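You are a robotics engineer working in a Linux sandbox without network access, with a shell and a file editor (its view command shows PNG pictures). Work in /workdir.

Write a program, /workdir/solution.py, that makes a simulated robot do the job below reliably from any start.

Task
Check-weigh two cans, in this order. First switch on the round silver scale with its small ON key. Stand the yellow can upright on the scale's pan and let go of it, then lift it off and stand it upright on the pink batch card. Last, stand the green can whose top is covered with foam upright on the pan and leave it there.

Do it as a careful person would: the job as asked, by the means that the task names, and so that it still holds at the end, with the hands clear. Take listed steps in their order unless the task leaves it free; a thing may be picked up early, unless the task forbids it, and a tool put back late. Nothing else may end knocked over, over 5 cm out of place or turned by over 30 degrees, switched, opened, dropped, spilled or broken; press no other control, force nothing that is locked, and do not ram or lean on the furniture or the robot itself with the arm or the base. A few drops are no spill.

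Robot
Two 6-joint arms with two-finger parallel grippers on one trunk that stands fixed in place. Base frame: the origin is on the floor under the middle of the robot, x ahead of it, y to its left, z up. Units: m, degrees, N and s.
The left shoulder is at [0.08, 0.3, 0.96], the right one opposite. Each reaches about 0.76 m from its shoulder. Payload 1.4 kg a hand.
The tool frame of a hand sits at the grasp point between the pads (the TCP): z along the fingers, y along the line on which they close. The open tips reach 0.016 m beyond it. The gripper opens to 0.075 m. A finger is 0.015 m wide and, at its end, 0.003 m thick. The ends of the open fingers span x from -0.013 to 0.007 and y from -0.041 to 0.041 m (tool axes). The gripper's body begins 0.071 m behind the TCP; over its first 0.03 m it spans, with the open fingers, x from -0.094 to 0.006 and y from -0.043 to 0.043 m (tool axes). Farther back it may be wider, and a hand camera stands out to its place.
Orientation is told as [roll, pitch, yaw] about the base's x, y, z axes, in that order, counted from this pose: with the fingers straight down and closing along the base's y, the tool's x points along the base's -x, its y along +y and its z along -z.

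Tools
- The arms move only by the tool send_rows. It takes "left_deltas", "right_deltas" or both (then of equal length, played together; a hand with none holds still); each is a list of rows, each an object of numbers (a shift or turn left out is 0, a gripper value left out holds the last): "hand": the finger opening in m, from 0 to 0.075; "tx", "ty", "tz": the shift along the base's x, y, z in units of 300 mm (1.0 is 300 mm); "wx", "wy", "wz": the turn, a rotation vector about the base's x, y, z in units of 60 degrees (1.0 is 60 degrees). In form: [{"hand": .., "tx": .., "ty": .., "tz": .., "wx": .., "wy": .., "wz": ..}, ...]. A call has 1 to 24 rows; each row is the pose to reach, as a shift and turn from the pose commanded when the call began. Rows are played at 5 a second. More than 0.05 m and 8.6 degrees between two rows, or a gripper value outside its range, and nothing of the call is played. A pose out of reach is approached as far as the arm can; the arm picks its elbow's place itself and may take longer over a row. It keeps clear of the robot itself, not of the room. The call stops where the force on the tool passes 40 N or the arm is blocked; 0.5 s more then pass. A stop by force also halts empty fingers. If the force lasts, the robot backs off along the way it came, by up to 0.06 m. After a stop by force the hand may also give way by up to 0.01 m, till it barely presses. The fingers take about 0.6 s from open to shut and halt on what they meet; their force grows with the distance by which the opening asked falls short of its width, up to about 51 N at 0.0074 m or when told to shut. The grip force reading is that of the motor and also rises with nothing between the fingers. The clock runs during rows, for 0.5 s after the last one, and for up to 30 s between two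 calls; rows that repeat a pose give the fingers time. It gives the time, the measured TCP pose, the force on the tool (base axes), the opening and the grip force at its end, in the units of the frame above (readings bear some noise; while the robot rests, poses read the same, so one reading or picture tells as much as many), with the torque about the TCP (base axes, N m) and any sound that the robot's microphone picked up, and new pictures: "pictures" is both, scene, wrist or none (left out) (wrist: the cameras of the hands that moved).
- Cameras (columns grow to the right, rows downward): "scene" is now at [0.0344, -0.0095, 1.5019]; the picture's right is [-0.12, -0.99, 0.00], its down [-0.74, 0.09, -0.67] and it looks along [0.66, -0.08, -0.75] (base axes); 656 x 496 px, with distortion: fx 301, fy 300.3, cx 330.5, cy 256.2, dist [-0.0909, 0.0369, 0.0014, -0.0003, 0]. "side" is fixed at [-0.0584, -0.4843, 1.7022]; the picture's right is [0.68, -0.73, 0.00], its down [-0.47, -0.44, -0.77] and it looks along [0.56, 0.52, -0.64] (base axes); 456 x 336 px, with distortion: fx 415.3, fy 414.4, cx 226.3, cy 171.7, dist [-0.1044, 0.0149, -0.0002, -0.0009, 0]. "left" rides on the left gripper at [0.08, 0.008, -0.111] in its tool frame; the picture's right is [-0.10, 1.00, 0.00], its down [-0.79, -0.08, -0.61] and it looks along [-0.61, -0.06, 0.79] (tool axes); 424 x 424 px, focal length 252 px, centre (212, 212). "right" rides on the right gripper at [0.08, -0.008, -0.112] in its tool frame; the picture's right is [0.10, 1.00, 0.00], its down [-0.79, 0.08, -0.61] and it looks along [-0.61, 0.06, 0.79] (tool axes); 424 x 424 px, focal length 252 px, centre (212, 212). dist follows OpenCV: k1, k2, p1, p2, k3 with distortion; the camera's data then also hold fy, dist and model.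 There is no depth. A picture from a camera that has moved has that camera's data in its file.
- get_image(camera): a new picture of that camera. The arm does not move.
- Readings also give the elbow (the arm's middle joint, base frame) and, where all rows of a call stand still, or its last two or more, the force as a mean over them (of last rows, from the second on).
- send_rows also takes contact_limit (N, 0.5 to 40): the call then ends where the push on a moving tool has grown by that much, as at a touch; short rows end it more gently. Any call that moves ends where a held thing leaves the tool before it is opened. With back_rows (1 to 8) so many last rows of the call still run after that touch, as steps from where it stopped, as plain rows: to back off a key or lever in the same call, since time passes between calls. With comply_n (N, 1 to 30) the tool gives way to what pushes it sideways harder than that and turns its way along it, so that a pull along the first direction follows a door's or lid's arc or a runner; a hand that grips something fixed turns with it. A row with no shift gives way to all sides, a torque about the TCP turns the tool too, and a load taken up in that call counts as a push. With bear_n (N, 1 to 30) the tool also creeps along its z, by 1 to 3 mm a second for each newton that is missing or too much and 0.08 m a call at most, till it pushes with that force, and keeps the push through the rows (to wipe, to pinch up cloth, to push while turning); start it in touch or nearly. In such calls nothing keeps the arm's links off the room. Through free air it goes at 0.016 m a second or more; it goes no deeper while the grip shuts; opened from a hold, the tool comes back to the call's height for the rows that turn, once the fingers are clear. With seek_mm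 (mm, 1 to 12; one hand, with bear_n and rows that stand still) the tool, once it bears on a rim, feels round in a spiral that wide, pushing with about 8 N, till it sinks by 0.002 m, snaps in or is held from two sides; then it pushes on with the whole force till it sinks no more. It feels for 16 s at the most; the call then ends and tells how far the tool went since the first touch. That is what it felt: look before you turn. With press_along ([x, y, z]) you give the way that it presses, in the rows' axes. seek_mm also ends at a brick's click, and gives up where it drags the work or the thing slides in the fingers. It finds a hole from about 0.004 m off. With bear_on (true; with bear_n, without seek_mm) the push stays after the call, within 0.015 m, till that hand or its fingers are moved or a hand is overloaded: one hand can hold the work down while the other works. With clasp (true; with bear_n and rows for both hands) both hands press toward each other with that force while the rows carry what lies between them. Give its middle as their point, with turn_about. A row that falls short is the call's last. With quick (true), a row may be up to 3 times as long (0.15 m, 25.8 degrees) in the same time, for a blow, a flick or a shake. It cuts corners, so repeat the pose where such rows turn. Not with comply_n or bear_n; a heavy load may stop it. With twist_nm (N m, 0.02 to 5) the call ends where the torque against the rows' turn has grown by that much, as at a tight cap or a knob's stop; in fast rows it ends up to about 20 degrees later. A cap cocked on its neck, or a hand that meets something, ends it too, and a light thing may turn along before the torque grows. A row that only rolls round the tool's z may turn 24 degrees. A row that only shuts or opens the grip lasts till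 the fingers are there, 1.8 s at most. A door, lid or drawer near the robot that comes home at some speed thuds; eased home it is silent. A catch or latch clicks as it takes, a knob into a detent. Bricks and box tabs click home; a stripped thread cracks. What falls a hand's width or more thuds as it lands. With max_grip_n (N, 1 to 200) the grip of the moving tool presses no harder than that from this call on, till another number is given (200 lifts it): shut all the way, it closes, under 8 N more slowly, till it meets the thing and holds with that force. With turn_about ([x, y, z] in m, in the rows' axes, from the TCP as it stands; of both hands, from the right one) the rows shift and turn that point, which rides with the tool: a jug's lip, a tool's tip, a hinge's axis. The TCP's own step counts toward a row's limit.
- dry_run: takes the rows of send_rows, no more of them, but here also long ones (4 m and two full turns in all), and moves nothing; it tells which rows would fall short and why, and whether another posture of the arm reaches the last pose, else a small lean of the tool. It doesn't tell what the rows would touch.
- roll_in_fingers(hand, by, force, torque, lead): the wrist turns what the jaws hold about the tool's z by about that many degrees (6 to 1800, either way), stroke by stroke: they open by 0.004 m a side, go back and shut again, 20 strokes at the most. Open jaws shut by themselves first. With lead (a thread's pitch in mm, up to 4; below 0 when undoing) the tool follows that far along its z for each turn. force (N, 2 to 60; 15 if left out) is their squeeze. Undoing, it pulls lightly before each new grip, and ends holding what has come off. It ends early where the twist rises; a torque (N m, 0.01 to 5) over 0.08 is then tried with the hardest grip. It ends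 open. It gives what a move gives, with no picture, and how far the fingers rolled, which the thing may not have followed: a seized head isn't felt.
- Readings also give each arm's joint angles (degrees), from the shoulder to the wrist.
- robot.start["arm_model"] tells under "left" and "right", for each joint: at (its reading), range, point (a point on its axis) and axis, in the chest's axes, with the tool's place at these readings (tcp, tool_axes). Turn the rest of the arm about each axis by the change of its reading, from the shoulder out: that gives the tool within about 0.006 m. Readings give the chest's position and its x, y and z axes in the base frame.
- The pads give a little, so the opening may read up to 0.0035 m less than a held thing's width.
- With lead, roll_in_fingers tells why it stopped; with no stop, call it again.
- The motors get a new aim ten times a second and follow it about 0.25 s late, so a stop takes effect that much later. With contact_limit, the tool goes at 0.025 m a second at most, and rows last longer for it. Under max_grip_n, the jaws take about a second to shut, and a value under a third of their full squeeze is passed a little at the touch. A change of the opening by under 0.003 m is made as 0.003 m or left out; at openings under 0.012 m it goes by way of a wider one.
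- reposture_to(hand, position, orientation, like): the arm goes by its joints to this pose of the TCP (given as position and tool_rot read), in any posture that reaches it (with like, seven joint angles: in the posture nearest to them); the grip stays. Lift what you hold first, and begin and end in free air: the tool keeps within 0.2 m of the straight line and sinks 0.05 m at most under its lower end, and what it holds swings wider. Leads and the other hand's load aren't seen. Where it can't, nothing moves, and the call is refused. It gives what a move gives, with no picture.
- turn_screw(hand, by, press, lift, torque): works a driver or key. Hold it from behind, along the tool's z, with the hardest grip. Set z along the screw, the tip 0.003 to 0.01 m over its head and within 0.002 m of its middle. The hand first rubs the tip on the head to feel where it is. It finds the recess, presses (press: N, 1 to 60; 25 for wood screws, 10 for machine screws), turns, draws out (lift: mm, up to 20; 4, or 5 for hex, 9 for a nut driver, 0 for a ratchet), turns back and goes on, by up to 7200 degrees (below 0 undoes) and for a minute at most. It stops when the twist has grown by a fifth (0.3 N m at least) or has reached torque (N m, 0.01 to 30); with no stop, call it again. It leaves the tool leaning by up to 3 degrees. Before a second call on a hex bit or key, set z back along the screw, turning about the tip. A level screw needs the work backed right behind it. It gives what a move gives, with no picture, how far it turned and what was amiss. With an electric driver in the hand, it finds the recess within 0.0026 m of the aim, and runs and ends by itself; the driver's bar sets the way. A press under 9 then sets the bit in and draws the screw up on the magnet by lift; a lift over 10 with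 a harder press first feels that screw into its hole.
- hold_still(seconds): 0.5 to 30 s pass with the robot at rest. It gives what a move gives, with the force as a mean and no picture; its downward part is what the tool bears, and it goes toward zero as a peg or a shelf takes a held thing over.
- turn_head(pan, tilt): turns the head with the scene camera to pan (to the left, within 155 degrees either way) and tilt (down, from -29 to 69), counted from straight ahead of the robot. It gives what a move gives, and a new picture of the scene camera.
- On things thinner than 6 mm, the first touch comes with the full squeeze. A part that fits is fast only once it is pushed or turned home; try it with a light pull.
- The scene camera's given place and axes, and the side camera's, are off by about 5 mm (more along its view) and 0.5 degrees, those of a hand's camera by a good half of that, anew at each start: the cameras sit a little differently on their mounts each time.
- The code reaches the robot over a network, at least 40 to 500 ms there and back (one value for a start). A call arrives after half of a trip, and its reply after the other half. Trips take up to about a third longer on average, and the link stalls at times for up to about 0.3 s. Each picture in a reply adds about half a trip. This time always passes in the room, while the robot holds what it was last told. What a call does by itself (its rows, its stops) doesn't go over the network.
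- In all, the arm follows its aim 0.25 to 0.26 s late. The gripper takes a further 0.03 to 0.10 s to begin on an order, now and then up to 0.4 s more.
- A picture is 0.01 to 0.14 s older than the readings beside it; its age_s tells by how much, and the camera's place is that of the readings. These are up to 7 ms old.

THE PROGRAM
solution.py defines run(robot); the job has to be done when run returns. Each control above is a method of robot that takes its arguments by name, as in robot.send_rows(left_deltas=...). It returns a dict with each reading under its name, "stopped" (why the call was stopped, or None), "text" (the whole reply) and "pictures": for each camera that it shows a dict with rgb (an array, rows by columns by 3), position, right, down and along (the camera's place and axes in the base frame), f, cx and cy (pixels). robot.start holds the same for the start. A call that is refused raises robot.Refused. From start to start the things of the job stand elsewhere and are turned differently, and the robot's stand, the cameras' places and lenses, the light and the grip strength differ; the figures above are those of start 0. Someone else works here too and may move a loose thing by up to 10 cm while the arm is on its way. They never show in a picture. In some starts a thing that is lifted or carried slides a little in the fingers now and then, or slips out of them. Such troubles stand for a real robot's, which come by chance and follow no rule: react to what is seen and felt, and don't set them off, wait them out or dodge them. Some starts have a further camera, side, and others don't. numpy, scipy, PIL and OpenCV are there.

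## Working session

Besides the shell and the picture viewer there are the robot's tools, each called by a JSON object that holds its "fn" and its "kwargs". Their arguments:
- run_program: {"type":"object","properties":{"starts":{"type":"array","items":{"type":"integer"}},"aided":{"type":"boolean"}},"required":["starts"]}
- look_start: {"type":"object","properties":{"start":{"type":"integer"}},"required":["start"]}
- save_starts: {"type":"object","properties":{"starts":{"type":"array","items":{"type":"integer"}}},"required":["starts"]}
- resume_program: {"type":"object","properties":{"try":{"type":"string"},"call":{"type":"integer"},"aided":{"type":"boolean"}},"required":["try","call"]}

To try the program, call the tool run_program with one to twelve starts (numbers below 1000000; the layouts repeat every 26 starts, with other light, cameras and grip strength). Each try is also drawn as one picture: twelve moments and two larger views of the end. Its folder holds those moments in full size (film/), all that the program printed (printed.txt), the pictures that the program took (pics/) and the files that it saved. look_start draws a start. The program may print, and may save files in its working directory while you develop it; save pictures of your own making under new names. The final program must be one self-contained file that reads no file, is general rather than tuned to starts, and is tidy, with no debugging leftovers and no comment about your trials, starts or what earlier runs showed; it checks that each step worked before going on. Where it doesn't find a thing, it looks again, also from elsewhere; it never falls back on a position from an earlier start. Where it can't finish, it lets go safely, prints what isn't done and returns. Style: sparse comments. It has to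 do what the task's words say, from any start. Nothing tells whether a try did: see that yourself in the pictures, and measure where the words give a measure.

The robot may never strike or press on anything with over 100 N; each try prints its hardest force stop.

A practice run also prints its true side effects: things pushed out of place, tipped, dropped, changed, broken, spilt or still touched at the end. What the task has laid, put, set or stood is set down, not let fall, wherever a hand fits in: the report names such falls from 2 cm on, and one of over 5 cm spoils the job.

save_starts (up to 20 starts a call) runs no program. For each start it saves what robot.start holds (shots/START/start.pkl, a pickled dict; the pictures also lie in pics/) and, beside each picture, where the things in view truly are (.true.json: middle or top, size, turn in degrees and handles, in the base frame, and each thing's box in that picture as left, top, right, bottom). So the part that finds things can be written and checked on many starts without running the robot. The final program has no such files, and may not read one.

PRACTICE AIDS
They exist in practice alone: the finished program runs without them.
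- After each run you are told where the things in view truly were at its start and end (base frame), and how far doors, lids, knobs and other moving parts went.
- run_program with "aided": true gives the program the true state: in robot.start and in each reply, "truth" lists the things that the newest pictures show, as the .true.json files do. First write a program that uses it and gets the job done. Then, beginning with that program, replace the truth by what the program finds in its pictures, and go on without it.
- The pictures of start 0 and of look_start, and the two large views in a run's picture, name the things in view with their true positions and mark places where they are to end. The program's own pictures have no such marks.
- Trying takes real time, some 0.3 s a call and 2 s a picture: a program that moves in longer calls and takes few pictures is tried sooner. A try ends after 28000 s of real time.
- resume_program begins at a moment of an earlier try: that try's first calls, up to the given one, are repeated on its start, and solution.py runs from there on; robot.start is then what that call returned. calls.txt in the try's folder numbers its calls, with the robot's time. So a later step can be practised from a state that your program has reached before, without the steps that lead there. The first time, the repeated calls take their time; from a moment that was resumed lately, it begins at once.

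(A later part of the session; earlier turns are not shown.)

```bash
cd /workdir && cat solution.py | head -620
```

```text
"""Check-weigh two cans: switch the scale on, weigh the yellow can and stand it on the
batch card, then leave the foam-topped green can on the pan.

The head camera finds the things; the hand cameras guide the last centimetres.
A hand pose is (x, y, z, heading, tilt from straight down, roll), in metres and degrees.
"""
from contextlib import contextmanager, suppress

import cv2
import numpy as np
from scipy import ndimage, optimize
from scipy.spatial.transform import Rotation, Slerp

UP, UPRIGHT = np.array([0.0, 0.0, 1.0]), np.eye(3)
SIDE = {"left": 1, "right": -1}

TABLE = 0.900
CAN_RADIUS, CAN_HEIGHT, LID_RADIUS, FOOT_RADIUS = 0.033, 0.157, 0.027, 0.024
CARD_SIZE = np.array([0.127, 0.076])
PAN_RADIUS, PAN_HEIGHT = 0.063, 0.034
ON_KEY, KEY_RADIUS = np.array([0.078, -0.0357, 0.025]), 0.0078
DISPLAY, DISPLAY_HALF = np.array([0.0773, 0.0, 0.025]), np.array([0.008, 0.019, 0.0])
BODY, BODY_HALF = np.array([0.022, 0.0, 0.014]), np.array([0.0885, 0.0755, 0.0])
OPEN = 0.075
DROOP = 0.02  # a stretched arm hangs lower than it reads
CAN_WEIGHT, PRESS = 4.8, 6.0


class Failed(Exception):
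    """A step could not be done."""


class Stopped(Exception):
    """A move ended early."""


def unit(degrees):
    a = np.radians(degrees)
    return np.stack([np.cos(a), np.sin(a), 0 * a], -1)


def dot(a, b):
    return (a * b).sum(-1)


# ---------------------------------------------------------------- arm geometry

UPPER_ARM, FOREARM, WRIST_LINK = 0.264, np.hypot(0.245, 0.06), 0.074
FOREARM_BEND = np.arctan2(0.06, 0.245)
WRIST_IN_TOOL = np.array([-0.044, 0.0, -0.1663])
JOINT_LOW = np.array([-140, -88, 2, -88, -88, -118])
JOINT_HIGH = np.array([140, 118, 175, 88, 88, 118])
STIFFNESS = np.array([80, 80, 10, 10, 10])  # N m/rad, from the shoulder's pitch outward
FRICTION = np.array([0.3, 0.3, 0.1, 0, 0])  # as a share of the load on each of these joints


def shoulder(hand):
    return np.array([0.06, 0.3 * SIDE[hand], 0.96])


def axes_of(pose):
    """The tool's axes, as columns."""
    ahead, across = unit(pose[..., 3]), unit(pose[..., 3] + 90)
    tilt, roll = np.radians(pose[..., 4:5]), np.radians(pose[..., 5:6])
    z = np.sin(tilt) * ahead - np.cos(tilt) * UP
    x = np.cross(across, z)
    return np.stack([np.cos(roll) * x + np.sin(roll) * across,
                     np.cos(roll) * across - np.sin(roll) * x, z], -1)


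def pose_of(position, axes):
    _, y, z = axes.T
    steep = z[2] < -0.98
    heading = np.degrees(np.arctan2(-y[0], y[1]) if steep else np.arctan2(z[1], z[0]))
    pose = np.r_[position, heading, np.degrees(np.arctan2(z @ unit(heading), -z[2])), 0.0]
    level = axes_of(pose)
    pose[5] = np.degrees(np.arctan2(-y @ level[:, 0], y @ level[:, 1]))
    return pose


class Posture:
    """Where the arm's joints are when its tool has these positions and axes."""

    def __init__(self, hand, position, axes):
        self.position, self.axes = position, axes
        self.wrist = position + axes @ WRIST_IN_TOOL
        offset = self.wrist - shoulder(hand)
        yaw = np.degrees(np.arctan2(offset[..., 1], offset[..., 0]))
        out, self.across = unit(yaw), unit(yaw + 90)

        def along(angle):
            return np.sin(angle)[..., None] * out + np.cos(angle)[..., None] * UP

        pitch = np.arctan2(dot(axes[..., 2], out), axes[..., 2, 2]) % (2 * np.pi)
        self.back = along(pitch - np.pi / 2)
        self.cuff = self.wrist - WRIST_LINK * along(pitch)
        self.root = shoulder(hand) + 0.02 * out
        r, h = dot(self.cuff - self.root, out), (self.cuff - self.root)[..., 2]
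        cosine = (r * r + h * h - UPPER_ARM ** 2 - FOREARM ** 2) / (2 * UPPER_ARM * FOREARM)
        bend = np.arccos(np.clip(cosine, -1, 1))
        lean = np.arctan2(r, h) - np.arctan2(FOREARM * np.sin(bend), UPPER_ARM + FOREARM * np.cos(bend))
        fore = lean + bend + FOREARM_BEND
        self.elbow = self.root + UPPER_ARM * along(lean)
        self.crook = self.elbow + 0.05 * along(fore - np.pi / 2)
        self.spare_reach = UPPER_ARM + FOREARM - np.hypot(r, h)
        self.angles = np.degrees(np.stack([
            np.radians(yaw), lean, bend + FOREARM_BEND, pitch - fore,
            np.arcsin(np.clip(dot(axes[..., 2], self.across), -1, 1)),
            np.arctan2(dot(axes[..., 1], self.back), -dot(axes[..., 0], self.back))], -1))

    def balls(self, opening, skip=0):
        """Centres and radii of balls that cover the hand and the arm."""
        hand = hand_balls(opening)[skip:]
        links = [self.wrist + 0.07 * self.back, (self.wrist + self.cuff) / 2,
                 *(self.cuff + t * (self.crook - self.cuff) for t in (0, 0.25, 0.5, 0.75)),
                 self.elbow, 0.75 * self.elbow + 0.25 * self.root]
        centres = self.position[..., None, :] + hand[:, :3] @ np.swapaxes(self.axes, -1, -2)
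        return (np.concatenate([centres, np.stack(links, -2)], -2),
                np.r_[hand[:, 3], 0.038, 0.036, 0.04, 0.038, 0.04, 0.044, 0.048, 0.04])

    def braced(self, loads):
        """The positions and axes to command so that the soft joints follow this path under
        these loads (N, downward) and the friction that the loads cause."""
        rising = np.zeros((len(loads), 5))
        for i, step in enumerate(np.diff(self.angles[:, 1:], axis=0)):
            rising[i + 1] = (rising[i] - step / 0.4).clip(-1, 1)
        give = (loads[:, None] + np.abs(loads[:, None]) * FRICTION * rising) / STIFFNESS
        joints = [(self.root, self.across), (self.elbow, self.across), (self.cuff, self.across),
                  (self.wrist, self.back), (self.wrist, self.axes[..., 2])]
        position, axes = self.position, self.axes
        for (point, axis), share in reversed(list(zip(joints, give.T))):
            lever = np.cross(axis, self.position - point)[:, 2]
            turn = Rotation.from_rotvec(axis * (lever * share)[:, None])
            position, axes = point + turn.apply(position - point), turn.as_matrix() @ axes
        return position, axes


def hand_balls(opening):
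    """Balls (x, y, z, radius) in the tool frame; the first four cover the fingers' ends."""
    w = opening / 2
    pairs = [(-0.003, w + 0.002, 0.007, 0.010), (-0.006, w + 0.005, -0.015, 0.013),
             (-0.010, w + 0.009, -0.040, 0.017), (-0.010, w + 0.012, -0.066, 0.019),
             (-0.045, w + 0.008, -0.064, 0.022), (-0.077, w + 0.010, -0.074, 0.020),
             (-0.012, 0.026, -0.087, 0.022), (-0.045, 0.026, -0.087, 0.022),
             (-0.076, 0.026, -0.087, 0.022)]
    singles = [(-0.044, 0, -0.115, 0.032), (-0.044, 0, -0.14, 0.032), (-0.044, 0, -0.166, 0.034),
               (0.005, 0, -0.125, 0.011), (0.03, 0, -0.123, 0.011), (0.055, 0, -0.12, 0.011),
               (0.086, 0, -0.119, 0.021)]
    return np.array([(x, s * y, z, r) for x, y, z, r in pairs for s in (-1, 1)] + singles)


def gaps(centres, radii, posts):
    """Least distance from the balls to upright cylinders (x, y, radius, top)."""
    posts = np.asarray(posts, np.float32)
    c = centres.astype(np.float32)[..., None, :]
    aside = np.hypot(c[..., 0] - posts[:, 0], c[..., 1] - posts[:, 1]) - posts[:, 2]
    above = c[..., 2] - posts[:, 3]
    gap = np.hypot(aside.clip(0), above.clip(0)) + np.maximum(aside, above).clip(None, 0)
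    return (gap.min(-1) - radii).min(-1)


def slack(hand, poses, posts, opening=OPEN, skip=0):
    """How much the arm has to spare at these poses, in room, reach and joint range (m)."""
    arm = Posture(hand, poses[..., :3], axes_of(poses))
    centres, radii = arm.balls(opening, skip)
    room = np.minimum(gaps(centres, radii, posts), (centres[..., 2] - radii).min(-1) - TABLE + 0.008)
    joints = np.minimum(arm.angles - JOINT_LOW, JOINT_HIGH - arm.angles).min(-1)
    return np.minimum(room, np.minimum(arm.spare_reach + 0.008, 0.005 * joints))


# ---------------------------------------------------------------- paths

ROOMY = 0.04
PER_DEGREE = np.array([1, 1, 1, 0.0025, 0.0025, 0.002])


def lengths(path):
    return np.linalg.norm(np.diff(path, axis=-2) * PER_DEGREE, axis=-1)


def subdivide(corners, parts):
    t = np.arange(parts)[:, None] / parts
    legs = corners[..., :-1, None, :] * (1 - t) + corners[..., 1:, None, :] * t
    legs = legs.reshape(*corners.shape[:-2], -1, corners.shape[-1])
    return np.concatenate([legs, corners[..., -1:, :]], -2)


def route(start, goal, spare, spread, toll=None):
    """A short path that keeps spare(poses) large, and its least spare. What is lacking at
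    the start already doesn't count."""
    ends = spare(np.array([start, goal]))

    def rate(corners, parts=9):
        paths = subdivide(corners, parts)
        room, steps = spare(paths), lengths(paths)
        tight = ((ROOMY - room).clip(0) / 0.012) ** 3 + (toll(paths) if toll else 0)
        cost = (steps * (1 + (tight[:, 1:] + tight[:, :-1]) / 2)).sum(1)
        return cost + 40 * (min(ends.min(), 0.02) - room.min(1)).clip(0), room.min(1) - min(ends[0], 0)

    rng = np.random.default_rng(0)
    pool = np.linspace(start, goal, 5)[None]
    cost, least = rate(pool)
    if cost[0] < 1.3 * lengths(pool).sum():
        return pool[0, [0, -1]], least[0]
    for count, scale in [(400, 1), (200, 0.6), (150, 0.4), (150, 0.3), (100, 0.2), (100, 0.15),
                         (100, 0.1), (100, 0.07)]:
        fresh = pool[rng.integers(len(pool), size=count)]
        noise = rng.normal(size=(count, 3, 6)) * rng.integers(2, size=(count, 3, 1))
        fresh[:, 1:-1] += scale * spread * (0.7 * noise + 0.7 * rng.normal(size=(count, 1, 6)))
        pool, cost = np.concatenate([pool, fresh]), np.r_[cost, rate(fresh)[0]]
        best = np.argsort(cost)[:max(3, int(14 * scale))]
        pool, cost = pool[best], cost[best]
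    return pool[0], rate(pool[:1], 30)[1][0]


# ---------------------------------------------------------------- moving an arm

class Arm:
    """One arm: its readings, the pose last commanded, and moves along paths."""

    def __init__(self, robot, hand):
        self.robot, self.hand = robot, hand
        self.read(robot.start)
        self.aim, self.shut, self.clicks = (self.position, self.axes), False, 0
        self.above_foot = GRASP_HEIGHT  # of the can that it took last
        self.camera = HandCamera(robot.start["pictures"][hand], self.position, self.axes)

    @property
    def holding(self):
        return self.shut and self.opening > 0.05

    def read(self, reply):
        rot = Rotation.from_euler("xyz", reply[self.hand + "_tool_rot"], degrees=True)
        self.position = np.array(reply[self.hand + "_position"])
        self.axes = rot.as_matrix() * [-1, 1, -1]
        self.pose = pose_of(self.position, self.axes)
        self.posture = Posture(self.hand, self.position, self.axes)
        self.opening = reply[self.hand + "_gripper_width"]
        self.reply = reply

    def send(self, positions, axes, opening=None, **options):
        """Command these poses in turn; raises Stopped if the call ends early."""
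        turns = Rotation.from_matrix(axes @ self.aim[1].T).as_rotvec(degrees=True)
        rows = [dict(zip(("tx", "ty", "tz", "wx", "wy", "wz"), row))
                for row in np.c_[(positions - self.aim[0]) / 0.3, turns / 60].tolist()]
        if opening is not None:
            rows = [dict(row, hand=opening) for row in rows]
        self.read(self.robot.send_rows(**{self.hand + "_deltas": rows}, **options))
        self.aim = positions[-1], axes[-1]
        self.clicks += self.reply["text"].count("click")
        if self.reply["stopped"] or "out of reach" in self.reply["text"]:
            self.aim = self.position, self.axes
            raise Stopped(self.reply["stopped"] or "out of reach")

    def commands(self, path, loads, keep_lead):
        """How long the commanded way is up to each pose of a path that begins at the tool, and the
        commands at any such lengths. What the command now leads the tool by is kept or faded out."""
        positions, axes = Posture(self.hand, path[:, :3], axes_of(path)).braced(loads)
        share = np.linspace(1, keep_lead, len(path))[:, None]
        positions = positions + share * (self.aim[0] - positions[0])
        lead_turn = Rotation.from_matrix(self.aim[1] @ axes[0].T).as_rotvec()
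        turned = Rotation.from_rotvec(share * lead_turn) * Rotation.from_matrix(axes)
        steps = np.maximum(np.linalg.norm(np.diff(positions, axis=0), axis=1),
                           0.34 * (turned[1:] * turned[:-1].inv()).magnitude())
        run = np.r_[0, np.cumsum(steps + 1e-9)]

        def rows(at):
            at = at.clip(0, run[-1])
            return (np.stack([np.interp(at, run, column) for column in positions.T], -1),
                    Slerp(run, turned)(at).as_matrix())

        return run, rows

    def follow(self, corners, speed=0.15, keep_lead=True):
        """Go along the corners, bearing no load."""
        path = subdivide(np.array([self.pose, *corners]), 40)
        run, rows = self.commands(path, np.zeros(len(path)), keep_lead)
        count = int(np.ceil(run[-1] / (speed / 5) * 1.25))
        for chunk in np.array_split(np.arange(count), int(np.ceil(count / 23))):
            t = np.r_[np.arange(1, len(chunk) + 1) / len(chunk), 1]
            eased = t - 0.04 * np.sin(2 * np.pi * t)
            self.send(*rows((chunk[0] + len(chunk) * eased) / count * run[-1]))

    def stroke(self, corners, loads, keep_lead, **options):
        """Go along the corners, braced for their loads, in one call that begins and ends
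        without a load: at the end of a call, a braced arm would be taken for a blocked one."""
        path = subdivide(np.array([self.pose, *corners]), 40)
        run, rows = self.commands(path, subdivide(np.r_[0, loads][:, None], 40)[:, 0], keep_lead)
        ends, counts = run[::40], np.ones(len(corners), int)
        while counts.sum() < 24:
            counts[np.argmax(np.diff(ends) / counts)] += 1
        if (np.diff(ends) / counts).max() > 0.048:
            options["quick"] = True
        self.send(*rows(np.interp(np.arange(1, 25), np.r_[0, np.cumsum(counts)], ends)), **options)

    def relax(self):
        """Bring the command to the tool, so that it presses on nothing."""
        self.follow([self.pose], 0.04, keep_lead=False)

    def settle(self, pose, aside=0.002, height=0.004, tries=3):
        """Correct the command until the tool reads at the pose."""
        for _ in range(tries):
            miss = pose - self.pose
            if np.hypot(*miss[:2]) < aside and abs(miss[2]) < height and np.abs(miss[3:]).max() < 2:
                break
            self.follow([self.pose + 0.8 * miss], 0.06)

    def grip(self, opening, rows=3):
        self.shut = opening == 0
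        self.send(*(np.array([part] * rows) for part in self.aim), opening)

    def look(self):
        picture = self.robot.get_image(camera=self.hand)["pictures"][self.hand]
        return self.camera.view(picture, self.opening)

    def travel(self, goal, posts):
        """Take the empty hand to the goal, round the posts."""
        posts = posts + np.array([0, 0, 0, DROOP])
        path, least = route(self.pose, goal, lambda p: slack(self.hand, p, posts, self.opening),
                            np.array([0.06, 0.06, 0.06, 20, 12, 15]))
        if least < -0.03:
            raise Stopped("no free way")
        self.follow(path[1:], keep_lead=False)


# ---------------------------------------------------------------- pictures

def search(score, start, spread, first=2000, size=80, rounds=45):
    """The best parameters near start, and their score, by differential evolution."""
    rng = np.random.default_rng(0)
    pool = start + spread * rng.uniform(-1, 1, (first, len(start)))
    value = score(pool)
    best = np.argsort(-value)[:size]
    pool, value = pool[best], value[best]
    for turn in range(rounds):
        leaders = np.argsort(-value)[rng.integers(max(3, size // 2 - turn), size=size)]
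        a, b = pool[rng.integers(size, size=(2, size))]
        fresh = pool[leaders] + rng.uniform(0.1, 0.8, (size, 1)) * (a - b)
        fresh_value = score(fresh)
        better = fresh_value > value
        pool[better], value[better] = fresh[better], fresh_value[better]
    return pool[value.argmax()], value.max()


def sample(image, pixels):
    flat = pixels.reshape(-1, 2).astype(np.float32)
    rows = np.resize(flat, (len(flat) // 512 + 1, 512, 2))
    found = cv2.remap(image, rows, None, cv2.INTER_LINEAR).reshape(-1, *image.shape[2:])
    return found[:len(flat)].reshape(pixels.shape[:-1] + image.shape[2:])


def polyline(corners, parts):
    """Points along the legs between the corners, and the legs' directions."""
    corners = np.asarray(corners, float)
    legs = np.repeat(np.diff(corners, axis=0), parts, 0)
    t = np.concatenate([(np.arange(n) + 0.5) / n for n in np.broadcast_to(parts, len(corners) - 1)])
    points = np.repeat(corners[:-1], parts, 0) + t[:, None] * legs
    return points, legs / np.linalg.norm(legs, axis=1, keepdims=True)


def placed(points, parameters):
    """Points turned about the origin and shifted, for rows of (x, y, z, rotation vector)."""
    turns = Rotation.from_rotvec(parameters[:, 3:], degrees=True).as_matrix()
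    return points @ turns.transpose(0, 2, 1) + parameters[:, None, :3]


class View:
    """A picture and its camera. Colours are logs: brightness, red/green and blue/green."""

    def __init__(self, picture):
        self.position = np.array(picture["position"], float)
        self.axes = np.array([picture[key] for key in ("right", "down", "along")], float)
        self.focal = picture["f"], picture.get("fy", picture["f"])
        self.centre = picture["cx"], picture["cy"]
        self.dist = [float(k) for k in picture.get("dist", np.zeros(5))]
        self.rgb = rgb = cv2.GaussianBlur(picture["rgb"].astype(np.float32), (0, 0), 0.7)
        red, green, blue = np.log(rgb + 4).transpose(2, 0, 1)
        self.colour = np.dstack([(red + green + blue) / 3, red - green, blue - green])
        grey = (np.abs(self.colour[..., 1:]).max(-1) < 0.25) & (rgb.max(-1) < 240) & (rgb.min(-1) > 25)
        self.colour -= np.median(self.colour[grey], 0) if grey.any() else 0
        self.colour[rgb.min(-1) > 232, 1:] = 0
        self.exposed = (rgb.max(-1) < 247).astype(np.float32)
        self.clear = np.ones(rgb.shape[:2], np.float32)
        self.slopes = {}

    def pixels(self, points):
        local = (points - self.position).astype(np.float32) @ self.axes.T.astype(np.float32)
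        depth = local[..., 2].clip(0.01)
        x, y = local[..., 0] / depth, local[..., 1] / depth
        if any(self.dist):
            k1, k2, p1, p2, _ = self.dist
            r = np.minimum(x * x + y * y, 3)
            k = 1 + r * (k1 + k2 * r)
            x, y = (x * k + 2 * p1 * x * y + p2 * (r + 2 * x * x),
                    y * k + 2 * p2 * x * y + p1 * (r + 2 * y * y))
        return np.stack([self.focal[0] * x + self.centre[0], self.focal[1] * y + self.centre[1]], -1)

    def at(self, image, points):
        return sample(image, self.pixels(points))

    def hide(self, centres, radii):
        """Leave the picture behind these balls out of account."""
        depths = (centres - self.position) @ self.axes[2]
        for pixel, radius, depth in zip(self.pixels(centres), radii, depths):
            if depth > 0.05 and np.abs(pixel).max() < 2000:
                size = self.focal[0] * radius / depth
                cv2.circle(self.clear, tuple(int(p) for p in pixel), int(size + 1), 0, -1)

    def across(self, points, ahead):
        """Pixels of points on a curve, and its normals there, from points just ahead on it."""
        pixels = self.pixels(points)
        step = self.pixels(ahead) - pixels
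        step /= np.hypot(step[..., :1], step[..., 1:]) + 1e-9
        return pixels, step[..., ::-1] * np.float32([1, -1])

    def edges(self, pixels, normals, blur=1.0, full=0.06):
        """How clearly an edge runs through each pixel, from 0 to 1."""
        if blur not in self.slopes:
            smooth = cv2.GaussianBlur(self.colour * np.float32([0.7, 1, 1]), (0, 0), blur)
            gx, gy = (cv2.Sobel(smooth, -1, *order, scale=blur / 8) for order in ((1, 0), (0, 1)))
            self.slopes[blur] = np.dstack([dot(gx, gx), dot(gx, gy), dot(gy, gy)])
        xx, xy, yy = np.moveaxis(sample(self.slopes[blur], pixels), -1, 0)
        nx, ny = normals[..., 0], normals[..., 1]
        normal = (xx * nx * nx + 2 * xy * nx * ny + yy * ny * ny).clip(0)
        strength = np.sqrt((normal - 3 * (xx + yy - normal)).clip(0))
        return strength / (strength + full)


# ---------------------------------------------------------------- finding things

PAINTS = {"yellow": ["yellow", "blue"], "green": ["green", "purple"]}


def ramp(value, low, high):
    return ((value - low) / (high - low)).clip(0, 1)


def paint(view, name):
    """How much each pixel looks like the named colour, from 0 to 1."""
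    light, red, blue = np.moveaxis(view.colour, -1, 0)
    if name == "yellow":
        return ramp(-blue - 2.2 * red.clip(0.05), 0.08, 0.26) * ramp(red, -0.08, -0.02)
    if name == "blue":
        return ramp(blue - red, 0.42, 0.62) * ramp(blue, 0.22, 0.32)
    if name == "purple":
        return ramp(red, 0.03, 0.1) * ramp(blue - 0.6 * red, -0.07, 0) * ramp(light, 0.4, 0)
    if name == "pink":
        return ramp(red, 0.07, 0.16) * ramp(blue - 0.15 * red, -0.02, 0.03) * ramp(light, -0.4, -0.1)
    if name == "green":
        return ramp(red, -0.05, -0.11) * ramp(blue, 0.03, -0.01) * ramp(blue, -0.2, -0.12) * view.exposed
    cream = ramp(blue, -0.015, -0.045) * ramp(blue, -0.2, -0.14) * ramp(red, 0.09, 0.05) * view.exposed
    if name == "foam":
        grain = cv2.medianBlur(np.abs(light - cv2.GaussianBlur(light, (0, 0), 2)), 5)
        return cream * ramp(grain, 0.02, 0.04)
    return cream


def ring(radius, height, angles):
    return np.asarray(radius)[..., None] * unit(angles) + np.asarray(height)[..., None] * UP


def seen_mean(values, seen):
    """The mean over the points in sight; with few of them it tends to zero."""
    return dot(values, seen) / (seen.sum(-1) + 0.15 * seen.shape[-1]) * 1.15


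def tipped(axes):
    """Frames, as rows, whose third axis is tipped from straight up to these axes."""
    angles = np.arccos(axes[..., 2:].clip(-1, 1))
    return Rotation.from_rotvec(np.cross(axes, UP) / np.sinc(angles / np.pi)).as_matrix()


class CanModel:
    """Rates places of a can in one picture, given by the middle of its foot and its frame."""

    def __init__(self, view, colour, close_up=False):
        self.view = view
        foamy = ["foam" if close_up else "cream"] if colour == "green" else []
        paints = [paint(view, name) for name in PAINTS[colour] + foamy]
        self.own = np.max(paints, 0)
        if close_up:
            self.own = cv2.morphologyEx(cv2.medianBlur(self.own, 3), cv2.MORPH_CLOSE, np.ones((9, 9)))
        self.maps = np.dstack([paints[0], self.own, view.clear])

    def facing(self, feet, frames=UPRIGHT):
        """The camera's bearing from the can, half the angle of the side that it sees, and its height."""
        x, y, z = np.moveaxis(frames @ (self.view.position - feet)[..., None], 1, 0)
        return np.degrees(np.arctan2(y, x)), np.degrees(np.arccos(CAN_RADIUS / np.hypot(x, y).clip(0.04))), z

    def colours(self, feet, frames=UPRIGHT):
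        """The share of the can's colours on its side, less that beside it."""
        bearing, half, _ = self.facing(feet, frames)
        turn, height = (a.ravel() for a in np.meshgrid(np.linspace(-0.75, 0.75, 5),
                                                       np.linspace(0.02, 0.135, 6)))
        side = feet[:, None] + ring(CAN_RADIUS, height, bearing + half * turn) @ frames
        main, own, seen = np.moveaxis(self.view.at(self.maps, side), -1, 0)
        beside = feet[:, None] + ring(0.043, height[::2], bearing + half * np.resize([1, -1], 15)) @ frames
        spill = self.view.at(self.own, beside).mean(1)
        return seen_mean(own, seen) * ramp(seen_mean(main, seen), 0, 0.1) - 0.4 * spill

    def outline(self, feet, frames):
        """Points round the can's outline, and points just ahead of them."""
        bearing, half, height = self.facing(feet, frames)
        heights, arc = np.linspace(0.012, 0.14, 16), np.linspace(-60, 60, 8)
        lid, base = height > 0.2, height < 0
        return [feet[:, None] + np.concatenate([
            ring(CAN_RADIUS, heights + step / 1000, bearing + half),
            ring(CAN_RADIUS, heights - step / 1000, bearing - half),
            ring(LID_RADIUS + 0.001, CAN_HEIGHT, bearing + arc + np.where(lid, 180 + step, -step)),
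            ring(CAN_RADIUS - 0.002, 0.004, bearing + arc + np.where(base, 180 - step, step))], 1) @ frames
            for step in (0, 2)]

    def edges(self, feet, frames=UPRIGHT, blur=1.0, fill=0.15, spill=0.3):
        pixels, normals = self.view.across(*self.outline(feet, frames))
        outside, inside = (sample(self.own, pixels + way * 2.5 * blur * normals) for way in (-1, 1))
        clarity = 0.7 * self.view.edges(pixels, normals, blur) + fill * inside - spill * outside
        return seen_mean(clarity, sample(self.view.clear, pixels))


def foam(view, feet):
    """How creamy the tops of cans at these places are, from 0 to 1; bare lids are neutral."""
    top = feet[:, None] + ring(np.resize([0.008, 0.018], 18), CAN_HEIGHT, np.arange(0, 360, 20.0))
    cream = paint(view, "cream") * ramp(view.colour[..., 1], -0.06, -0.03)
    return seen_mean(view.at(cream, top), view.at(view.clear * view.exposed, top))


def grid(middle, within, step):
    """Places on a level square."""
    x, y = (np.arange(m - w, m + w, step) for m, w in zip(middle, np.broadcast_to(within, 2)))
    return np.stack(np.meshgrid(x, y, middle[2]), -1).reshape(-1, 3)


def peaks(places, value, least, most):
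    """The best places, no nearer to each other than two cans can stand."""
    value, found = value.copy(), []
    while value.max() > least and len(found) < most:
        found.append(places[value.argmax()])
        value[np.linalg.norm(places - found[-1], axis=1) < 0.056] = 0
    return found


def find_can(view, colour, middle, within):
    """The yellow or the foam-topped green can in a head picture: its foot, and a score."""
    model, feet = CanModel(view, colour), grid(middle, within, 0.007)

    def topped(places):
        return ramp(foam(view, places), 0.3, 0.7) if colour == "green" else np.ones(len(places))

    def rate(xy):
        places = np.c_[xy, np.full(len(xy), middle[2])]
        return model.edges(places) + 0.3 * model.colours(places)

    best = None, 0.0
    for first in peaks(feet, model.colours(feet) * topped(feet), 0.25, 3):
        xy, score = search(rate, first[:2], np.array([0.025, 0.015]), 400, 20, 14)
        foot = np.r_[xy, middle[2]]
        if score > best[1] and topped(foot[None])[0] > 0.5:
            best = foot, score
    return best


def find_fallen_can(view, colour, stood):
    """A can on its side in a head picture: its foot, its axis and a score.
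    It has fallen away from where it stood, so the end nearer to that place is its foot."""
    model = CanModel(view, colour)

    def posed(p):
        axes = unit(p[:, 2])
        axes *= np.where(dot(axes[:, :2], p[:, :2] - stood[:2]) < 0, -1, 1)[:, None]
        return np.c_[p[:, :2], np.full(len(p), TABLE + CAN_RADIUS)] - CAN_HEIGHT / 2 * axes, tipped(axes)

    rough, _ = search(lambda p: model.colours(*posed(p)), np.r_[stood[:2], 0], np.array([0.25, 0.25, 90]),
                      15000, 40, 15)
    pose, score = search(lambda p: model.edges(*posed(p)) + 0.3 * model.colours(*posed(p)), rough,
                         np.array([0.025, 0.025, 15]), 2500, 30, 20)
    (foot,), (frame,) = posed(pose[None])
    return foot, frame[2], score


def painted_end(view, colour, foot, axis):
    """How much of the can's paint shows where its bare end should face the camera, from 0 to 1."""
    end = CAN_HEIGHT * ((view.position - foot) @ axis > CAN_HEIGHT / 2)
    disc = foot + ring(np.resize([0.006, 0.016], 18), end, np.arange(0, 360, 20.0)) @ tipped(axis)
    return view.at(np.maximum(*(paint(view, name) for name in PAINTS[colour])), disc).mean()


def along_can(foot, axis, count):
    return foot + np.linspace(0.02, 0.14, count)[:, None] * axis


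def mask_can(view, foot, axis=UP):
    view.hide(along_can(foot, axis, 8), np.full(8, CAN_RADIUS + 0.001))


def find_lids(view, middle, within):
    """The feet of green cans with bare lids, also where they hide each other's sides."""
    model, feet = CanModel(view, "green"), grid(middle, within, 0.004)
    bearing, _, _ = model.facing(feet)
    green = model.maps[..., 0]
    collar = view.at(green, feet[:, None] + ring(0.031, 0.143, bearing + np.linspace(-70, 70, 7))).mean(1)
    feet, collar = feet[collar > 0.3], collar[collar > 0.3]
    if not len(feet):
        return []
    angles = np.arange(0, 360, 18.0)
    lid = view.at(green, feet[:, None] + ring(0.02, CAN_HEIGHT, angles)).mean(1)
    rim = view.edges(*view.across(*(feet[:, None] + ring(LID_RADIUS, CAN_HEIGHT, angles + step)
                                    for step in (0, 2)))).mean(1)
    return peaks(feet, rim * collar * (1 - 2 * lid), 0.2, 12)


def flat(points, parameters):
    """Points turned about the vertical and shifted, for rows of (x, y, yaw)."""
    ahead, across = unit(parameters[:, 2:]), unit(parameters[:, 2:] + 90)
    shift = np.c_[parameters[:, :2], 0 * parameters[:, 0]][:, None]
    return shift + points[:, :1] * ahead + points[:, 1:2] * across + points[:, 2:] * UP


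def on_key(scale):
    return flat(ON_KEY[None] + TABLE * UP, scale[None])[0, 0]
```

```bash
cd /workdir && sed -n 620,1030p solution.py
```

```text
def blobs(view, image, middle, within):
    """The strongest patches of an image, as places on the table near the middle."""
    x, y = np.meshgrid(*(m + np.arange(-within - 0.1, within + 0.1, 0.003) for m in middle[:2]))
    level = view.at(image, np.dstack([x, y, 0 * x + TABLE]))
    level = cv2.GaussianBlur(level, (0, 0), 5) - cv2.GaussianBlur(level, (0, 0), 15)
    tops = (level == ndimage.maximum_filter(level, 9)) & (level > 0.12)
    tops &= np.hypot(x - middle[0], y - middle[1]) < within
    return np.c_[x[tops], y[tops]][np.argsort(-level[tops])[:3]]


def find_board(view, middle):
    """How far ahead the wooden board at the back of the table begins."""
    _, red, blue = np.moveaxis(view.colour, -1, 0)
    wood = ramp(red, 0.14, 0.2) * ramp(blue, -0.1, -0.18)
    x, y = np.meshgrid(middle[0] + np.arange(0, 0.4, 0.003), middle[1] + np.arange(-0.1, 0.4, 0.02))
    hits = view.at(wood, np.dstack([x, y, 0 * x + TABLE])) > 0.5
    return np.median(np.where(hits, x, x.max()).min(1))


def find_card(view, pan, known):
    """The pink card in a head picture: (x, y, yaw), and the share of it that shows.
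    A partly hidden card keeps its known place as long as the picture agrees with that."""
    pink = paint(view, "pink")
    evidence = (pink - 0.3) * np.maximum(view.clear, pink)
    x, y = np.meshgrid(np.linspace(-0.48, 0.48, 25), np.linspace(-0.467, 0.467, 15))
    sheet = np.c_[np.c_[x.ravel(), y.ravel()] * CARD_SIZE, np.full(x.size, TABLE + 0.002)]

    def rate(places):
        return view.at(evidence, flat(sheet, places)).mean(1)

    patches = blobs(view, pink, pan, 0.45) if known is None else blobs(view, pink, known, 0.16)
    fits = [search(rate, np.r_[xy, 0], np.array([0.055, 0.055, 90]), 800, 30, 20) for xy in patches]
    if not fits:
        return None, 0.0
    card, score = max(fits, key=lambda fit: fit[1])
    if known is not None and score < 0.62 and rate(known[None])[0] > score - 0.06:
        card = known
    return card, view.at(pink, flat(sheet, card[None])).mean()


def circle(centre, radius, count):
    angles = np.arange(count) * 360 / count
    return centre + radius * unit(angles), unit(angles + 90)


def rectangle(centre, half):
    return polyline(centre + half * [[1, 1, 0], [-1, 1, 0], [-1, -1, 0], [1, -1, 0], [1, 1, 0]], [3, 5, 3, 5])


class ScaleModel:
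    """Rates poses of the scale. Its frame stands on the table under the pan, x to the display."""

    def __init__(self, view):
        self.view = view
        self.greenness = -view.colour[..., 1] - view.colour[..., 2]
        keys = [ON_KEY, ON_KEY * [1, -1, 1]]
        curves = [circle(PAN_HEIGHT * UP, PAN_RADIUS, 32), rectangle(DISPLAY, DISPLAY_HALF),
                  *(circle(key, KEY_RADIUS, 8) for key in keys)]
        points, directions = (np.concatenate(part) for part in zip(*curves))
        patches = [rectangle(DISPLAY, DISPLAY_HALF + [d, d, 0]) for d in (-0.003, 0.003)]
        patches += [circle(key, radius, 4) for radius in (0.004, 0.012) for key in keys]
        self.points = np.concatenate([points, points + 0.001 * directions, *(p for p, _ in patches)])

    def rate(self, points, blur=1.0):
        view, light = self.view, self.view.colour[..., 0]
        curve, ahead, glass, frame, keys, round_keys = np.split(points, [64, 128, 144, 160, 168], 1)
        pixels, normals = view.across(curve, ahead)
        edges = seen_mean(view.edges(pixels, normals, blur), sample(view.clear, pixels))
        green = ramp(view.at(self.greenness, glass) - view.at(self.greenness, frame), 0, 0.12)
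        dark = ramp(view.at(light, round_keys) - view.at(light, keys), 0, 0.4)
        return (edges + 0.3 * seen_mean(green, view.at(view.clear, glass))
                + 0.15 * seen_mean(dark, view.at(view.clear, keys)))


def find_scale(view, middle, within):
    """The scale, with nothing on its pan, in a head picture: (x, y, yaw), and a score."""
    model, places = ScaleModel(view), grid(middle, within, 0.004)
    light, red, blue = np.moveaxis(view.colour, -1, 0)
    rough = np.abs(cv2.GaussianBlur(light, (0, 0), 1) - cv2.GaussianBlur(light, (0, 0), 2))
    plain = ramp(np.maximum(np.abs(red - 0.02), np.abs(blue)), 0.11, 0.06) * ramp(rough, 0.06, 0.015)
    table = np.maximum(ramp(blue - red, 0.06, 0.14) * ramp(red, -0.02, -0.06), 1 - view.exposed)
    angles = np.arange(0, 360, 15.0)
    disc, round_it = ring(np.resize([0.02, 0.045, 0.045], 24), PAN_HEIGHT, angles), ring(0.125, 0.0, angles)
    body = [unit(angles + step) * BODY_HALF + BODY + TABLE * UP for step in (0, 1)]
    places = places[view.at(cv2.blur(plain, (9, 9)), places + PAN_HEIGHT * UP) > 0.4]
    if not len(places):
        return None, 0.0

    def setting(where):
        return view.at(plain, where[:, None] + disc).mean(1) * ramp(
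            view.at(table, where[:, None] + round_it).mean(1), -0.3, 0.3)

    def rate(p):
        outline = view.edges(*view.across(*(flat(points, p) for points in body)), blur=1.5).mean(1)
        return (model.rate(flat(model.points + TABLE * UP, p)) + 0.5 * outline
                + 0.5 * setting(np.c_[p[:, :2], np.full(len(p), TABLE)]) - 0.5)

    rim = [places[:, None] + ring(PAN_RADIUS, PAN_HEIGHT, angles + step) for step in (0, 1)]
    pixels, normals = view.across(*rim)
    value = seen_mean(view.edges(pixels, normals), sample(view.clear, pixels)) * setting(places)
    fits = [search(rate, np.r_[place[:2], 0], np.array([0.008, 0.008, 180]), 2500, 40, 20)
            for place in peaks(places, value, 0.08, 5)]
    return max(fits, key=lambda fit: fit[1], default=(None, 0.0))


# ---------------------------------------------------------------- the hand cameras

FINGER = np.array([(-0.035, 0, -0.03), (-0.011, 0, 0.009), (0.0075, 0, 0.012), (0.0075, 0.002, 0.012),
                   (0.0084, 0.006, -0.0155), (0.007, 0.02, -0.045), (0.007, 0.025, -0.06),
                   (-0.06, 0, -0.06)])


class HandCamera:
    """A hand's camera. The fingers in its pictures tell where it really sits."""

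    def __init__(self, picture, position, axes):
        view = View(picture)
        self.place, self.axes = (view.position - position) @ axes, view.axes @ axes
        self.shift, self.sureness = np.zeros(3), 0.0

    def view(self, picture, opening):
        """The picture with the gripper masked out."""
        view = View(picture)
        axes = view.axes.T @ self.axes
        position = view.position - axes @ self.place
        if opening > 0.06:
            self.calibrate(view, position, axes, opening)
        view.position -= axes @ self.shift
        for side in (1, -1):
            finger = view.pixels(position + (FINGER + [0, opening / 2, 0]) * [1, side, 1] @ axes.T)
            cv2.fillPoly(view.clear, [finger.round().astype(np.int32)], 0)
        view.clear[280:] = 0
        view.clear = cv2.erode(view.clear, np.ones((7, 7)))
        return view

    def calibrate(self, view, position, axes, opening):
        points, directions = polyline(FINGER[:6] + [0, opening / 2, 0], [8, 2, 2, 7, 7])
        points, directions = (np.r_[p, p * [1, -1, 1]] for p in (points, directions))
        outward = 1.5 * np.repeat([1, -1], len(points) // 2)[:, None]

        def rate(shifts):
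            moved = position + (points + shifts[:, None]) @ axes.T
            pixels, normals = view.across(moved, moved + 0.002 * directions @ axes.T)
            outside, inside = (sample(view.colour[..., 0], pixels + way * outward * normals)
                               for way in (1, -1))
            return np.tanh((outside - inside) / 0.6).mean(1) - 0.01 * dot(shifts, shifts) / 0.005 ** 2

        shift, sureness = search(rate, np.zeros(3), np.full(3, 0.009), 1500, 30, 25)
        if sureness > max(0.5, self.sureness):
            self.shift, self.sureness = shift, sureness


def measure_scale(view, scale, within):
    """The scale as the hand sees it: its ON key, the ink on its display, and a score."""
    model = ScaleModel(view)

    def from_key(points):
        return flat(points - ON_KEY, scale[None] * [0, 0, 1])[0]

    key, points = on_key(scale), from_key(model.points)
    spread = np.array([within, within, 0.015, 5, 5, 6])

    def rate(blur):
        return lambda p: model.rate(key + placed(points, p), blur) - 0.012 * dot(p / spread, p / spread)

    rough, _ = search(rate(2.5), np.zeros(6), spread, 5000, 100, 30)
    pose, score = search(rate(1.0), rough, np.array([0.005, 0.005, 0.005, 3, 3, 3]), 1000, 60, 40)
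    glass = from_key(grid(DISPLAY, [0.0052, 0.0142], 0.0005))
    return key + pose[:3], ink(view, (key + placed(glass, pose[None])).reshape(57, 21, 3)), score


def ink(view, glass):
    """How strongly digits stand out on the display; None where glare or a finger hides it."""
    light = cv2.GaussianBlur(view.at(view.colour[..., 0], glass), (0, 0), 0.8)
    strokes = np.percentile(cv2.morphologyEx(light, cv2.MORPH_BLACKHAT, np.ones((9, 1))), 88)
    glare = np.median(view.at(view.rgb, glass).min(-1)) > 205 and strokes < 0.03
    return None if glare or view.at(view.clear, glass).mean() < 0.97 else strokes


def measure_can(view, colour, foot, axis, within):
    """The can as the hand sees it: the middle of its top, its axis, and a score."""
    model, frame = CanModel(view, colour, close_up=True), tipped(axis)
    feet = grid(foot, within, 0.006)
    distance = np.linalg.norm(np.cross(feet - view.position, axis), axis=1)
    feet, distance = feet[distance > 0.07], distance[distance > 0.07]
    spread = np.array([0.02, 0.02, 0.03, 7, 7])

    def posed(p):
        frames = Rotation.from_rotvec(np.c_[-p[:, 3:], 0 * p[:, 0]], degrees=True).as_matrix() @ frame
        return p[:, :3] + 0.1 * (axis - frames[:, 2]), frames

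    def rate(blur):
        def score(p):
            places, frames = posed(p)
            odd = (p[:, 2:] - [foot[2], 0, 0]) / spread[2:]
            astray = ramp(np.linalg.norm(p[:, :2] - foot[:2], axis=1), 0.012, 0.04)
            return (model.edges(places, frames, blur, 0.25, 0.75) + 0.2 * model.colours(places, frames)
                    - 0.02 * dot(odd, odd) - 0.06 * astray)
        return score

    fits = []
    for first in [foot, *peaks(feet, (model.colours(feet, frame) - 0.3) / distance, 0, 2)]:
        rough, _ = search(rate(2.5), np.r_[first, 0, 0], spread, 4000, 80, 20)
        fits.append(search(rate(1.2), rough, 0.35 * spread, 1500, 60, 35))
    pose, score = max(fits, key=lambda fit: fit[1])
    (place,), ((_, _, lean),) = posed(pose[None])
    return place + CAN_HEIGHT * lean, lean, score


# ---------------------------------------------------------------- choosing grasps

TILTS, LEANS = np.arange(50, 91, 5.0), np.arange(55, 136, 10.0)
GRASP_HEIGHT, STAND_OFF, LIFT = 0.122, 0.085, 0.04
LOW = 0.022  # carrying height over a clear surface
BALANCED = 0.088  # taken farther from its middle, a level can pivots in the fingers
UNLOADING_CREEP = 0.003
FINGERTIP, FINGERTIP_RADIUS = np.array([-0.003, 0.0, 0.006]), 0.01


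def shifted(pose, ahead=0.0, up=0.0):
    """The pose moved along its heading and upward."""
    shift = np.asarray(ahead)[..., None] * unit(pose[..., 3]) + np.asarray(up)[..., None] * UP
    return pose + np.concatenate([shift, 0 * shift], -1)


def can_posts(foot, axis=UP):
    if axis[2] > 0.5:
        return [(foot[0], foot[1], CAN_RADIUS, foot[2] + CAN_HEIGHT)]
    return [(x, y, CAN_RADIUS + 0.004, z + CAN_RADIUS) for x, y, z in along_can(foot, axis, 4)]


def side_grasps(hand, feet, posts, tilts=TILTS, step=5, height=GRASP_HEIGHT):
    """For each place and tilt, the best pose to take or leave a can there, and its slack."""
    feet = np.atleast_2d(feet)
    turns = np.arange(-70, 71, step)
    towards = feet - shoulder(hand)
    poses = np.zeros((len(feet), len(tilts), len(turns), 6))
    poses[..., :3] = (feet + height * UP)[:, None, None]
    poses[..., 3] = np.degrees(np.arctan2(towards[:, 1], towards[:, 0]))[:, None, None] + turns
    poses[..., 4] = np.asarray(tilts)[:, None]
    moves = [(0.006, -0.004), (0.004, LIFT), (-STAND_OFF / 2, 0), (-STAND_OFF, 0)]
    spare = np.min([slack(hand, shifted(poses, *move), posts) for move in moves], 0)
    value = np.minimum(spare, 0.028) + 0.05 * spare - 3e-5 * np.abs(turns)
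    best = value.argmax(-1)[..., None]
    return (np.take_along_axis(poses, best[..., None], 2)[:, :, 0],
            np.take_along_axis(value, best, 2)[..., 0] - 5e-5 * np.abs(np.asarray(tilts) - 65))


def plan_move(foot, goal, posts, spots):
    """The hand, its grasp, and where to take the can: to the goal or, if no hand serves
    both ends well, to a free spot from where the goal can be served."""
    ends = {hand: side_grasps(hand, [foot, goal], posts) for hand in SIDE}

    def best(values):
        hand = max(SIDE, key=lambda h: values[h].max())
        return values[hand].max(), hand, ends[hand][0][0, values[hand].argmax()]

    value, hand, grasp = best({h: ends[h][1].min(0) for h in SIDE})
    if value < 0.018 and len(spots):
        between = {h: side_grasps(h, spots, posts, step=14)[1] for h in SIDE}
        there, onward = (np.max([np.minimum(between[h], ends[h][1][end]).max(1) for h in SIDE], 0)
                         for end in (0, 1))
        detour = np.linalg.norm(spots - foot, axis=1) + np.linalg.norm(spots - goal, axis=1)
        worth = np.minimum(there, onward) + 0.2 * np.maximum(there, onward) - 0.01 * detour
        i = worth.argmax()
        if min(there[i], onward[i]) > value + 0.005:
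            _, hand, grasp = best({h: np.minimum(between[h][i], ends[h][1][0]) for h in SIDE})
            return hand, grasp, spots[i], min(there[i], onward[i])
    return hand, grasp, None, value


def plan_setting_down(hand, held, foot, goal, posts):
    """Where the hand that took a can at foot has to go so that it stands at goal."""
    if np.linalg.norm(goal - foot) < 0.04:
        leave = held + np.r_[goal - foot, 0, 0, 0]
    else:
        heading = side_grasps(hand, goal, posts, [held[4]])[0][0, 0, 3]
        leave = np.r_[goal[:2], held[2] + goal[2] - foot[2], heading, held[4:]]
        leave = shifted(leave, (held[:3] - foot) @ unit(held[3]))
    outward = (leave[:3] - shoulder(hand))[:2]
    leave[:2] -= UNLOADING_CREEP * outward / np.linalg.norm(outward)
    return leave


def backed(pose, distance):
    """The pose drawn back along its fingers."""
    shift = distance * axes_of(pose)[..., 2]
    return pose - np.concatenate([shift, 0 * shift], -1)


def top_grasps(hand, feet, bearings, posts):
    """For cans that lie with these feet and bearings: the poses that take them with each lean
    from the can's axis and each swing round it, and their slack."""
    swings = Rotation.from_rotvec(np.outer(np.arange(-24, 25, 8), [1, 0, 0]), degrees=True).as_matrix()
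    leaning = axes_of(np.outer(LEANS - 90, [0, 0, 0, 0, 1, 0]))
    shapes = [[pose_of(np.zeros(3), swing @ axes) for swing in swings] for axes in leaning]
    poses = np.tile(shapes, (*feet.shape[:2], 1, 1, 1))
    poses[..., :3] = (feet + BALANCED * unit(bearings))[:, :, None, None]
    towards = poses[..., :3] - shoulder(hand)
    outward = np.degrees(np.arctan2(towards[..., 1], towards[..., 0]))
    turn = (poses[..., 3] + bearings[:, None, None] - outward + 180) % 360 - 180
    poses[..., 3], tilt, roll = outward + turn, poses[..., 4], poses[..., 5]
    # Heading and roll are ill defined near straight down, and jump at a half turn.
    plain = (tilt > 17) & (np.abs(turn) < 115) & (np.abs(roll) < 165) & (np.abs(turn - roll) < 165)
    chosen, spare = poses[plain], np.full(plain.shape, -1.0)
    stages = chosen, shifted(chosen, up=LIFT), shifted(backed(chosen, STAND_OFF), up=DROOP)
    spare[plain] = np.min([slack(hand, stage, posts) for stage in stages], 0)
    return poses, np.minimum(spare, 0.02)


def plan_righting(foot, axis, posts, spots, unlucky_hand):
    """How to stand a fallen can up or, if no hand can, to lay it where one can:
    the slack, the hand, its grasp, its pose for letting go, and the can's foot and axis then."""
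    middles = np.r_[[foot + CAN_HEIGHT / 2 * axis], spots + CAN_RADIUS * UP]
    way = 0.01 * np.linalg.norm(middles - middles[0], axis=1)[:, None, None]
    bearings = np.degrees(np.arctan2(axis[1], axis[0])) + np.arange(0, 360, 30.0)
    feet = middles[:, None] - CAN_HEIGHT / 2 * unit(bearings)
    room = gaps(np.stack([feet, np.roll(feet, 6, 1)], -2), CAN_RADIUS, posts)[..., None, None] - 0.01
    grasps, steep = {hand: top_grasps(hand, feet, bearings, posts) for hand in SIDE}, LEANS <= 75
    rightable = np.max([spare[:, :, steep].max((2, 3), keepdims=True) for _, spare in grasps.values()], 0)
    standing, laying = [], []
    for hand, (poses, spare) in grasps.items():
        leaves, there = side_grasps(hand, spots, posts, LEANS[steep], 14, BALANCED)
        value = np.minimum(spare[0, 0, steep], there[..., None]) - way[1:]
        spot, lean, swing = np.unravel_index(value.argmax(), value.shape)
        standing.append((value.max(), hand, poses[0, 0, lean, swing], leaves[spot, lean], spots[spot], UP))
        for _ in range(2):
            poses, spare = np.roll(poses, 6, 1), np.roll(spare, 6, 1)  # the hand turned end for end
            value = np.minimum(np.minimum(spare[0, 0], spare), np.minimum(rightable, room))
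            value += 0.2 * rightable - way[..., None]
            place, turn, lean, swing = np.unravel_index(value.argmax(), value.shape)
            laying.append((value.max(), hand, poses[0, 0, lean, swing], poses[place, turn, lean, swing],
                           feet[place, turn], unit(bearings[turn])))

    def worth(plan):
        return plan[0] - 0.01 * (plan[1] == unlucky_hand and plan[0] > 0.007)

    direct = max(map(worth, standing)) > 0.01
    return max(standing if direct else standing + laying, key=worth)


def plan_carry(hand, start, leave, can, posts):
    """A low path for a held can, whose foot, middle and top are given in the tool frame."""
    posts = np.array(posts)

    def underside(poses):
        points = poses[..., None, :3] + can @ np.swapaxes(axes_of(poses), -1, -2)
        span = np.linalg.norm(points[..., :1, :2] - points[..., -1:, :2], axis=-1, keepdims=True)
        return np.moveaxis(points - CAN_RADIUS * span / CAN_HEIGHT * UP, -1, 0)

    higher = posts[:, 3] > underside(start)[2].min() + 0.001
    tops = posts[:, 3] + np.where(higher, LIFT, LOW)  # room for the can to slide down in the fingers

    def spare(poses):
        x, y, bottom = underside(poses)[..., None]
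        aside = np.hypot(x - posts[:, 0], y - posts[:, 1]) - posts[:, 2] - CAN_RADIUS
        over_posts, over_table = (0.035 + 1.6 * (bottom - height) for height in (tops, TABLE + LOW))
        room = np.minimum(np.maximum(aside, over_posts), over_table)
        return np.minimum(room.min((-1, -2)), slack(hand, poses, posts, 0.066))

    return route(shifted(start, up=LOW), shifted(leave, up=LIFT), spare,
                 np.array([0.05, 0.05, 0.025, 15, 0, 0]),
                 lambda poses: (underside(poses)[2].min(-1) - TABLE - LOW).clip(0) / 0.04)


def fingertip(poses):
    """The lowest point of the shut fingers' round end, from the TCP."""
    axes = axes_of(poses)
    down = -axes[..., 2, :] * [1, 0, 1]
    point = FINGERTIP + FINGERTIP_RADIUS * down / np.linalg.norm(down, axis=-1, keepdims=True)
    return (axes @ point[..., None])[..., 0]


def plan_press(key, pan, posts, hands):
    """The hand and pose that put the shut fingers on the key, with the camera looking down
    on it from the side away from the pan."""
    angles = np.stack(np.meshgrid(np.arange(-90, 91, 5.0), np.arange(20, 56, 2.5),
                                  np.arange(-90, 91, 10.0)), -1).reshape(-1, 3)
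    poses = np.c_[np.zeros((len(angles), 3)), angles]
    poses[:, :3] = key - fingertip(poses)
    sight = axes_of(poses) @ [0.54, 0, -0.84]
    view = np.minimum(sight[:, 2], 0.62) - 0.3 * (sight[:, :2] @ (pan - key)[:2] > 0)
    poses, view = poses[view > 0.25], view[view > 0.25]
    options = []
    for hand in hands:
        spare = np.min([slack(hand, shifted(poses, up=up), posts, 0, 4) for up in (0, 0.05)], 0)
        value = np.minimum(spare, 0.03) - 1e-4 * poses[:, 4] + 0.02 * view
        options.append((value.max(), hand, poses[value.argmax()]))
    return max(options, key=lambda option: option[0])[1:]


# ---------------------------------------------------------------- what stands where

GLANCES = [(0, 48), (-22, 48), (22, 48), (-10, 38), (-10, 58), (-45, 48), (45, 48)]
WORK_AREA = np.array([0.6, 0, TABLE]), np.array([0.35, 0.9])
NAMES = {"yellow": "the yellow can", "green": "the foamy green can",
         "pan": "the scale", "card": "the batch card"}


class Scene:
    """The places of the things, kept up to date from the head camera."""

    def __init__(self, robot, arms):
        self.robot, self.arms = robot, arms
        self.offset, self.bearing = np.zeros(3), 0.0
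        self.cans, self.axes, self.row = {}, dict.fromkeys(PAINTS, UP), []
        self.card = self.scale = self.board = self.handled = None

    @property
```

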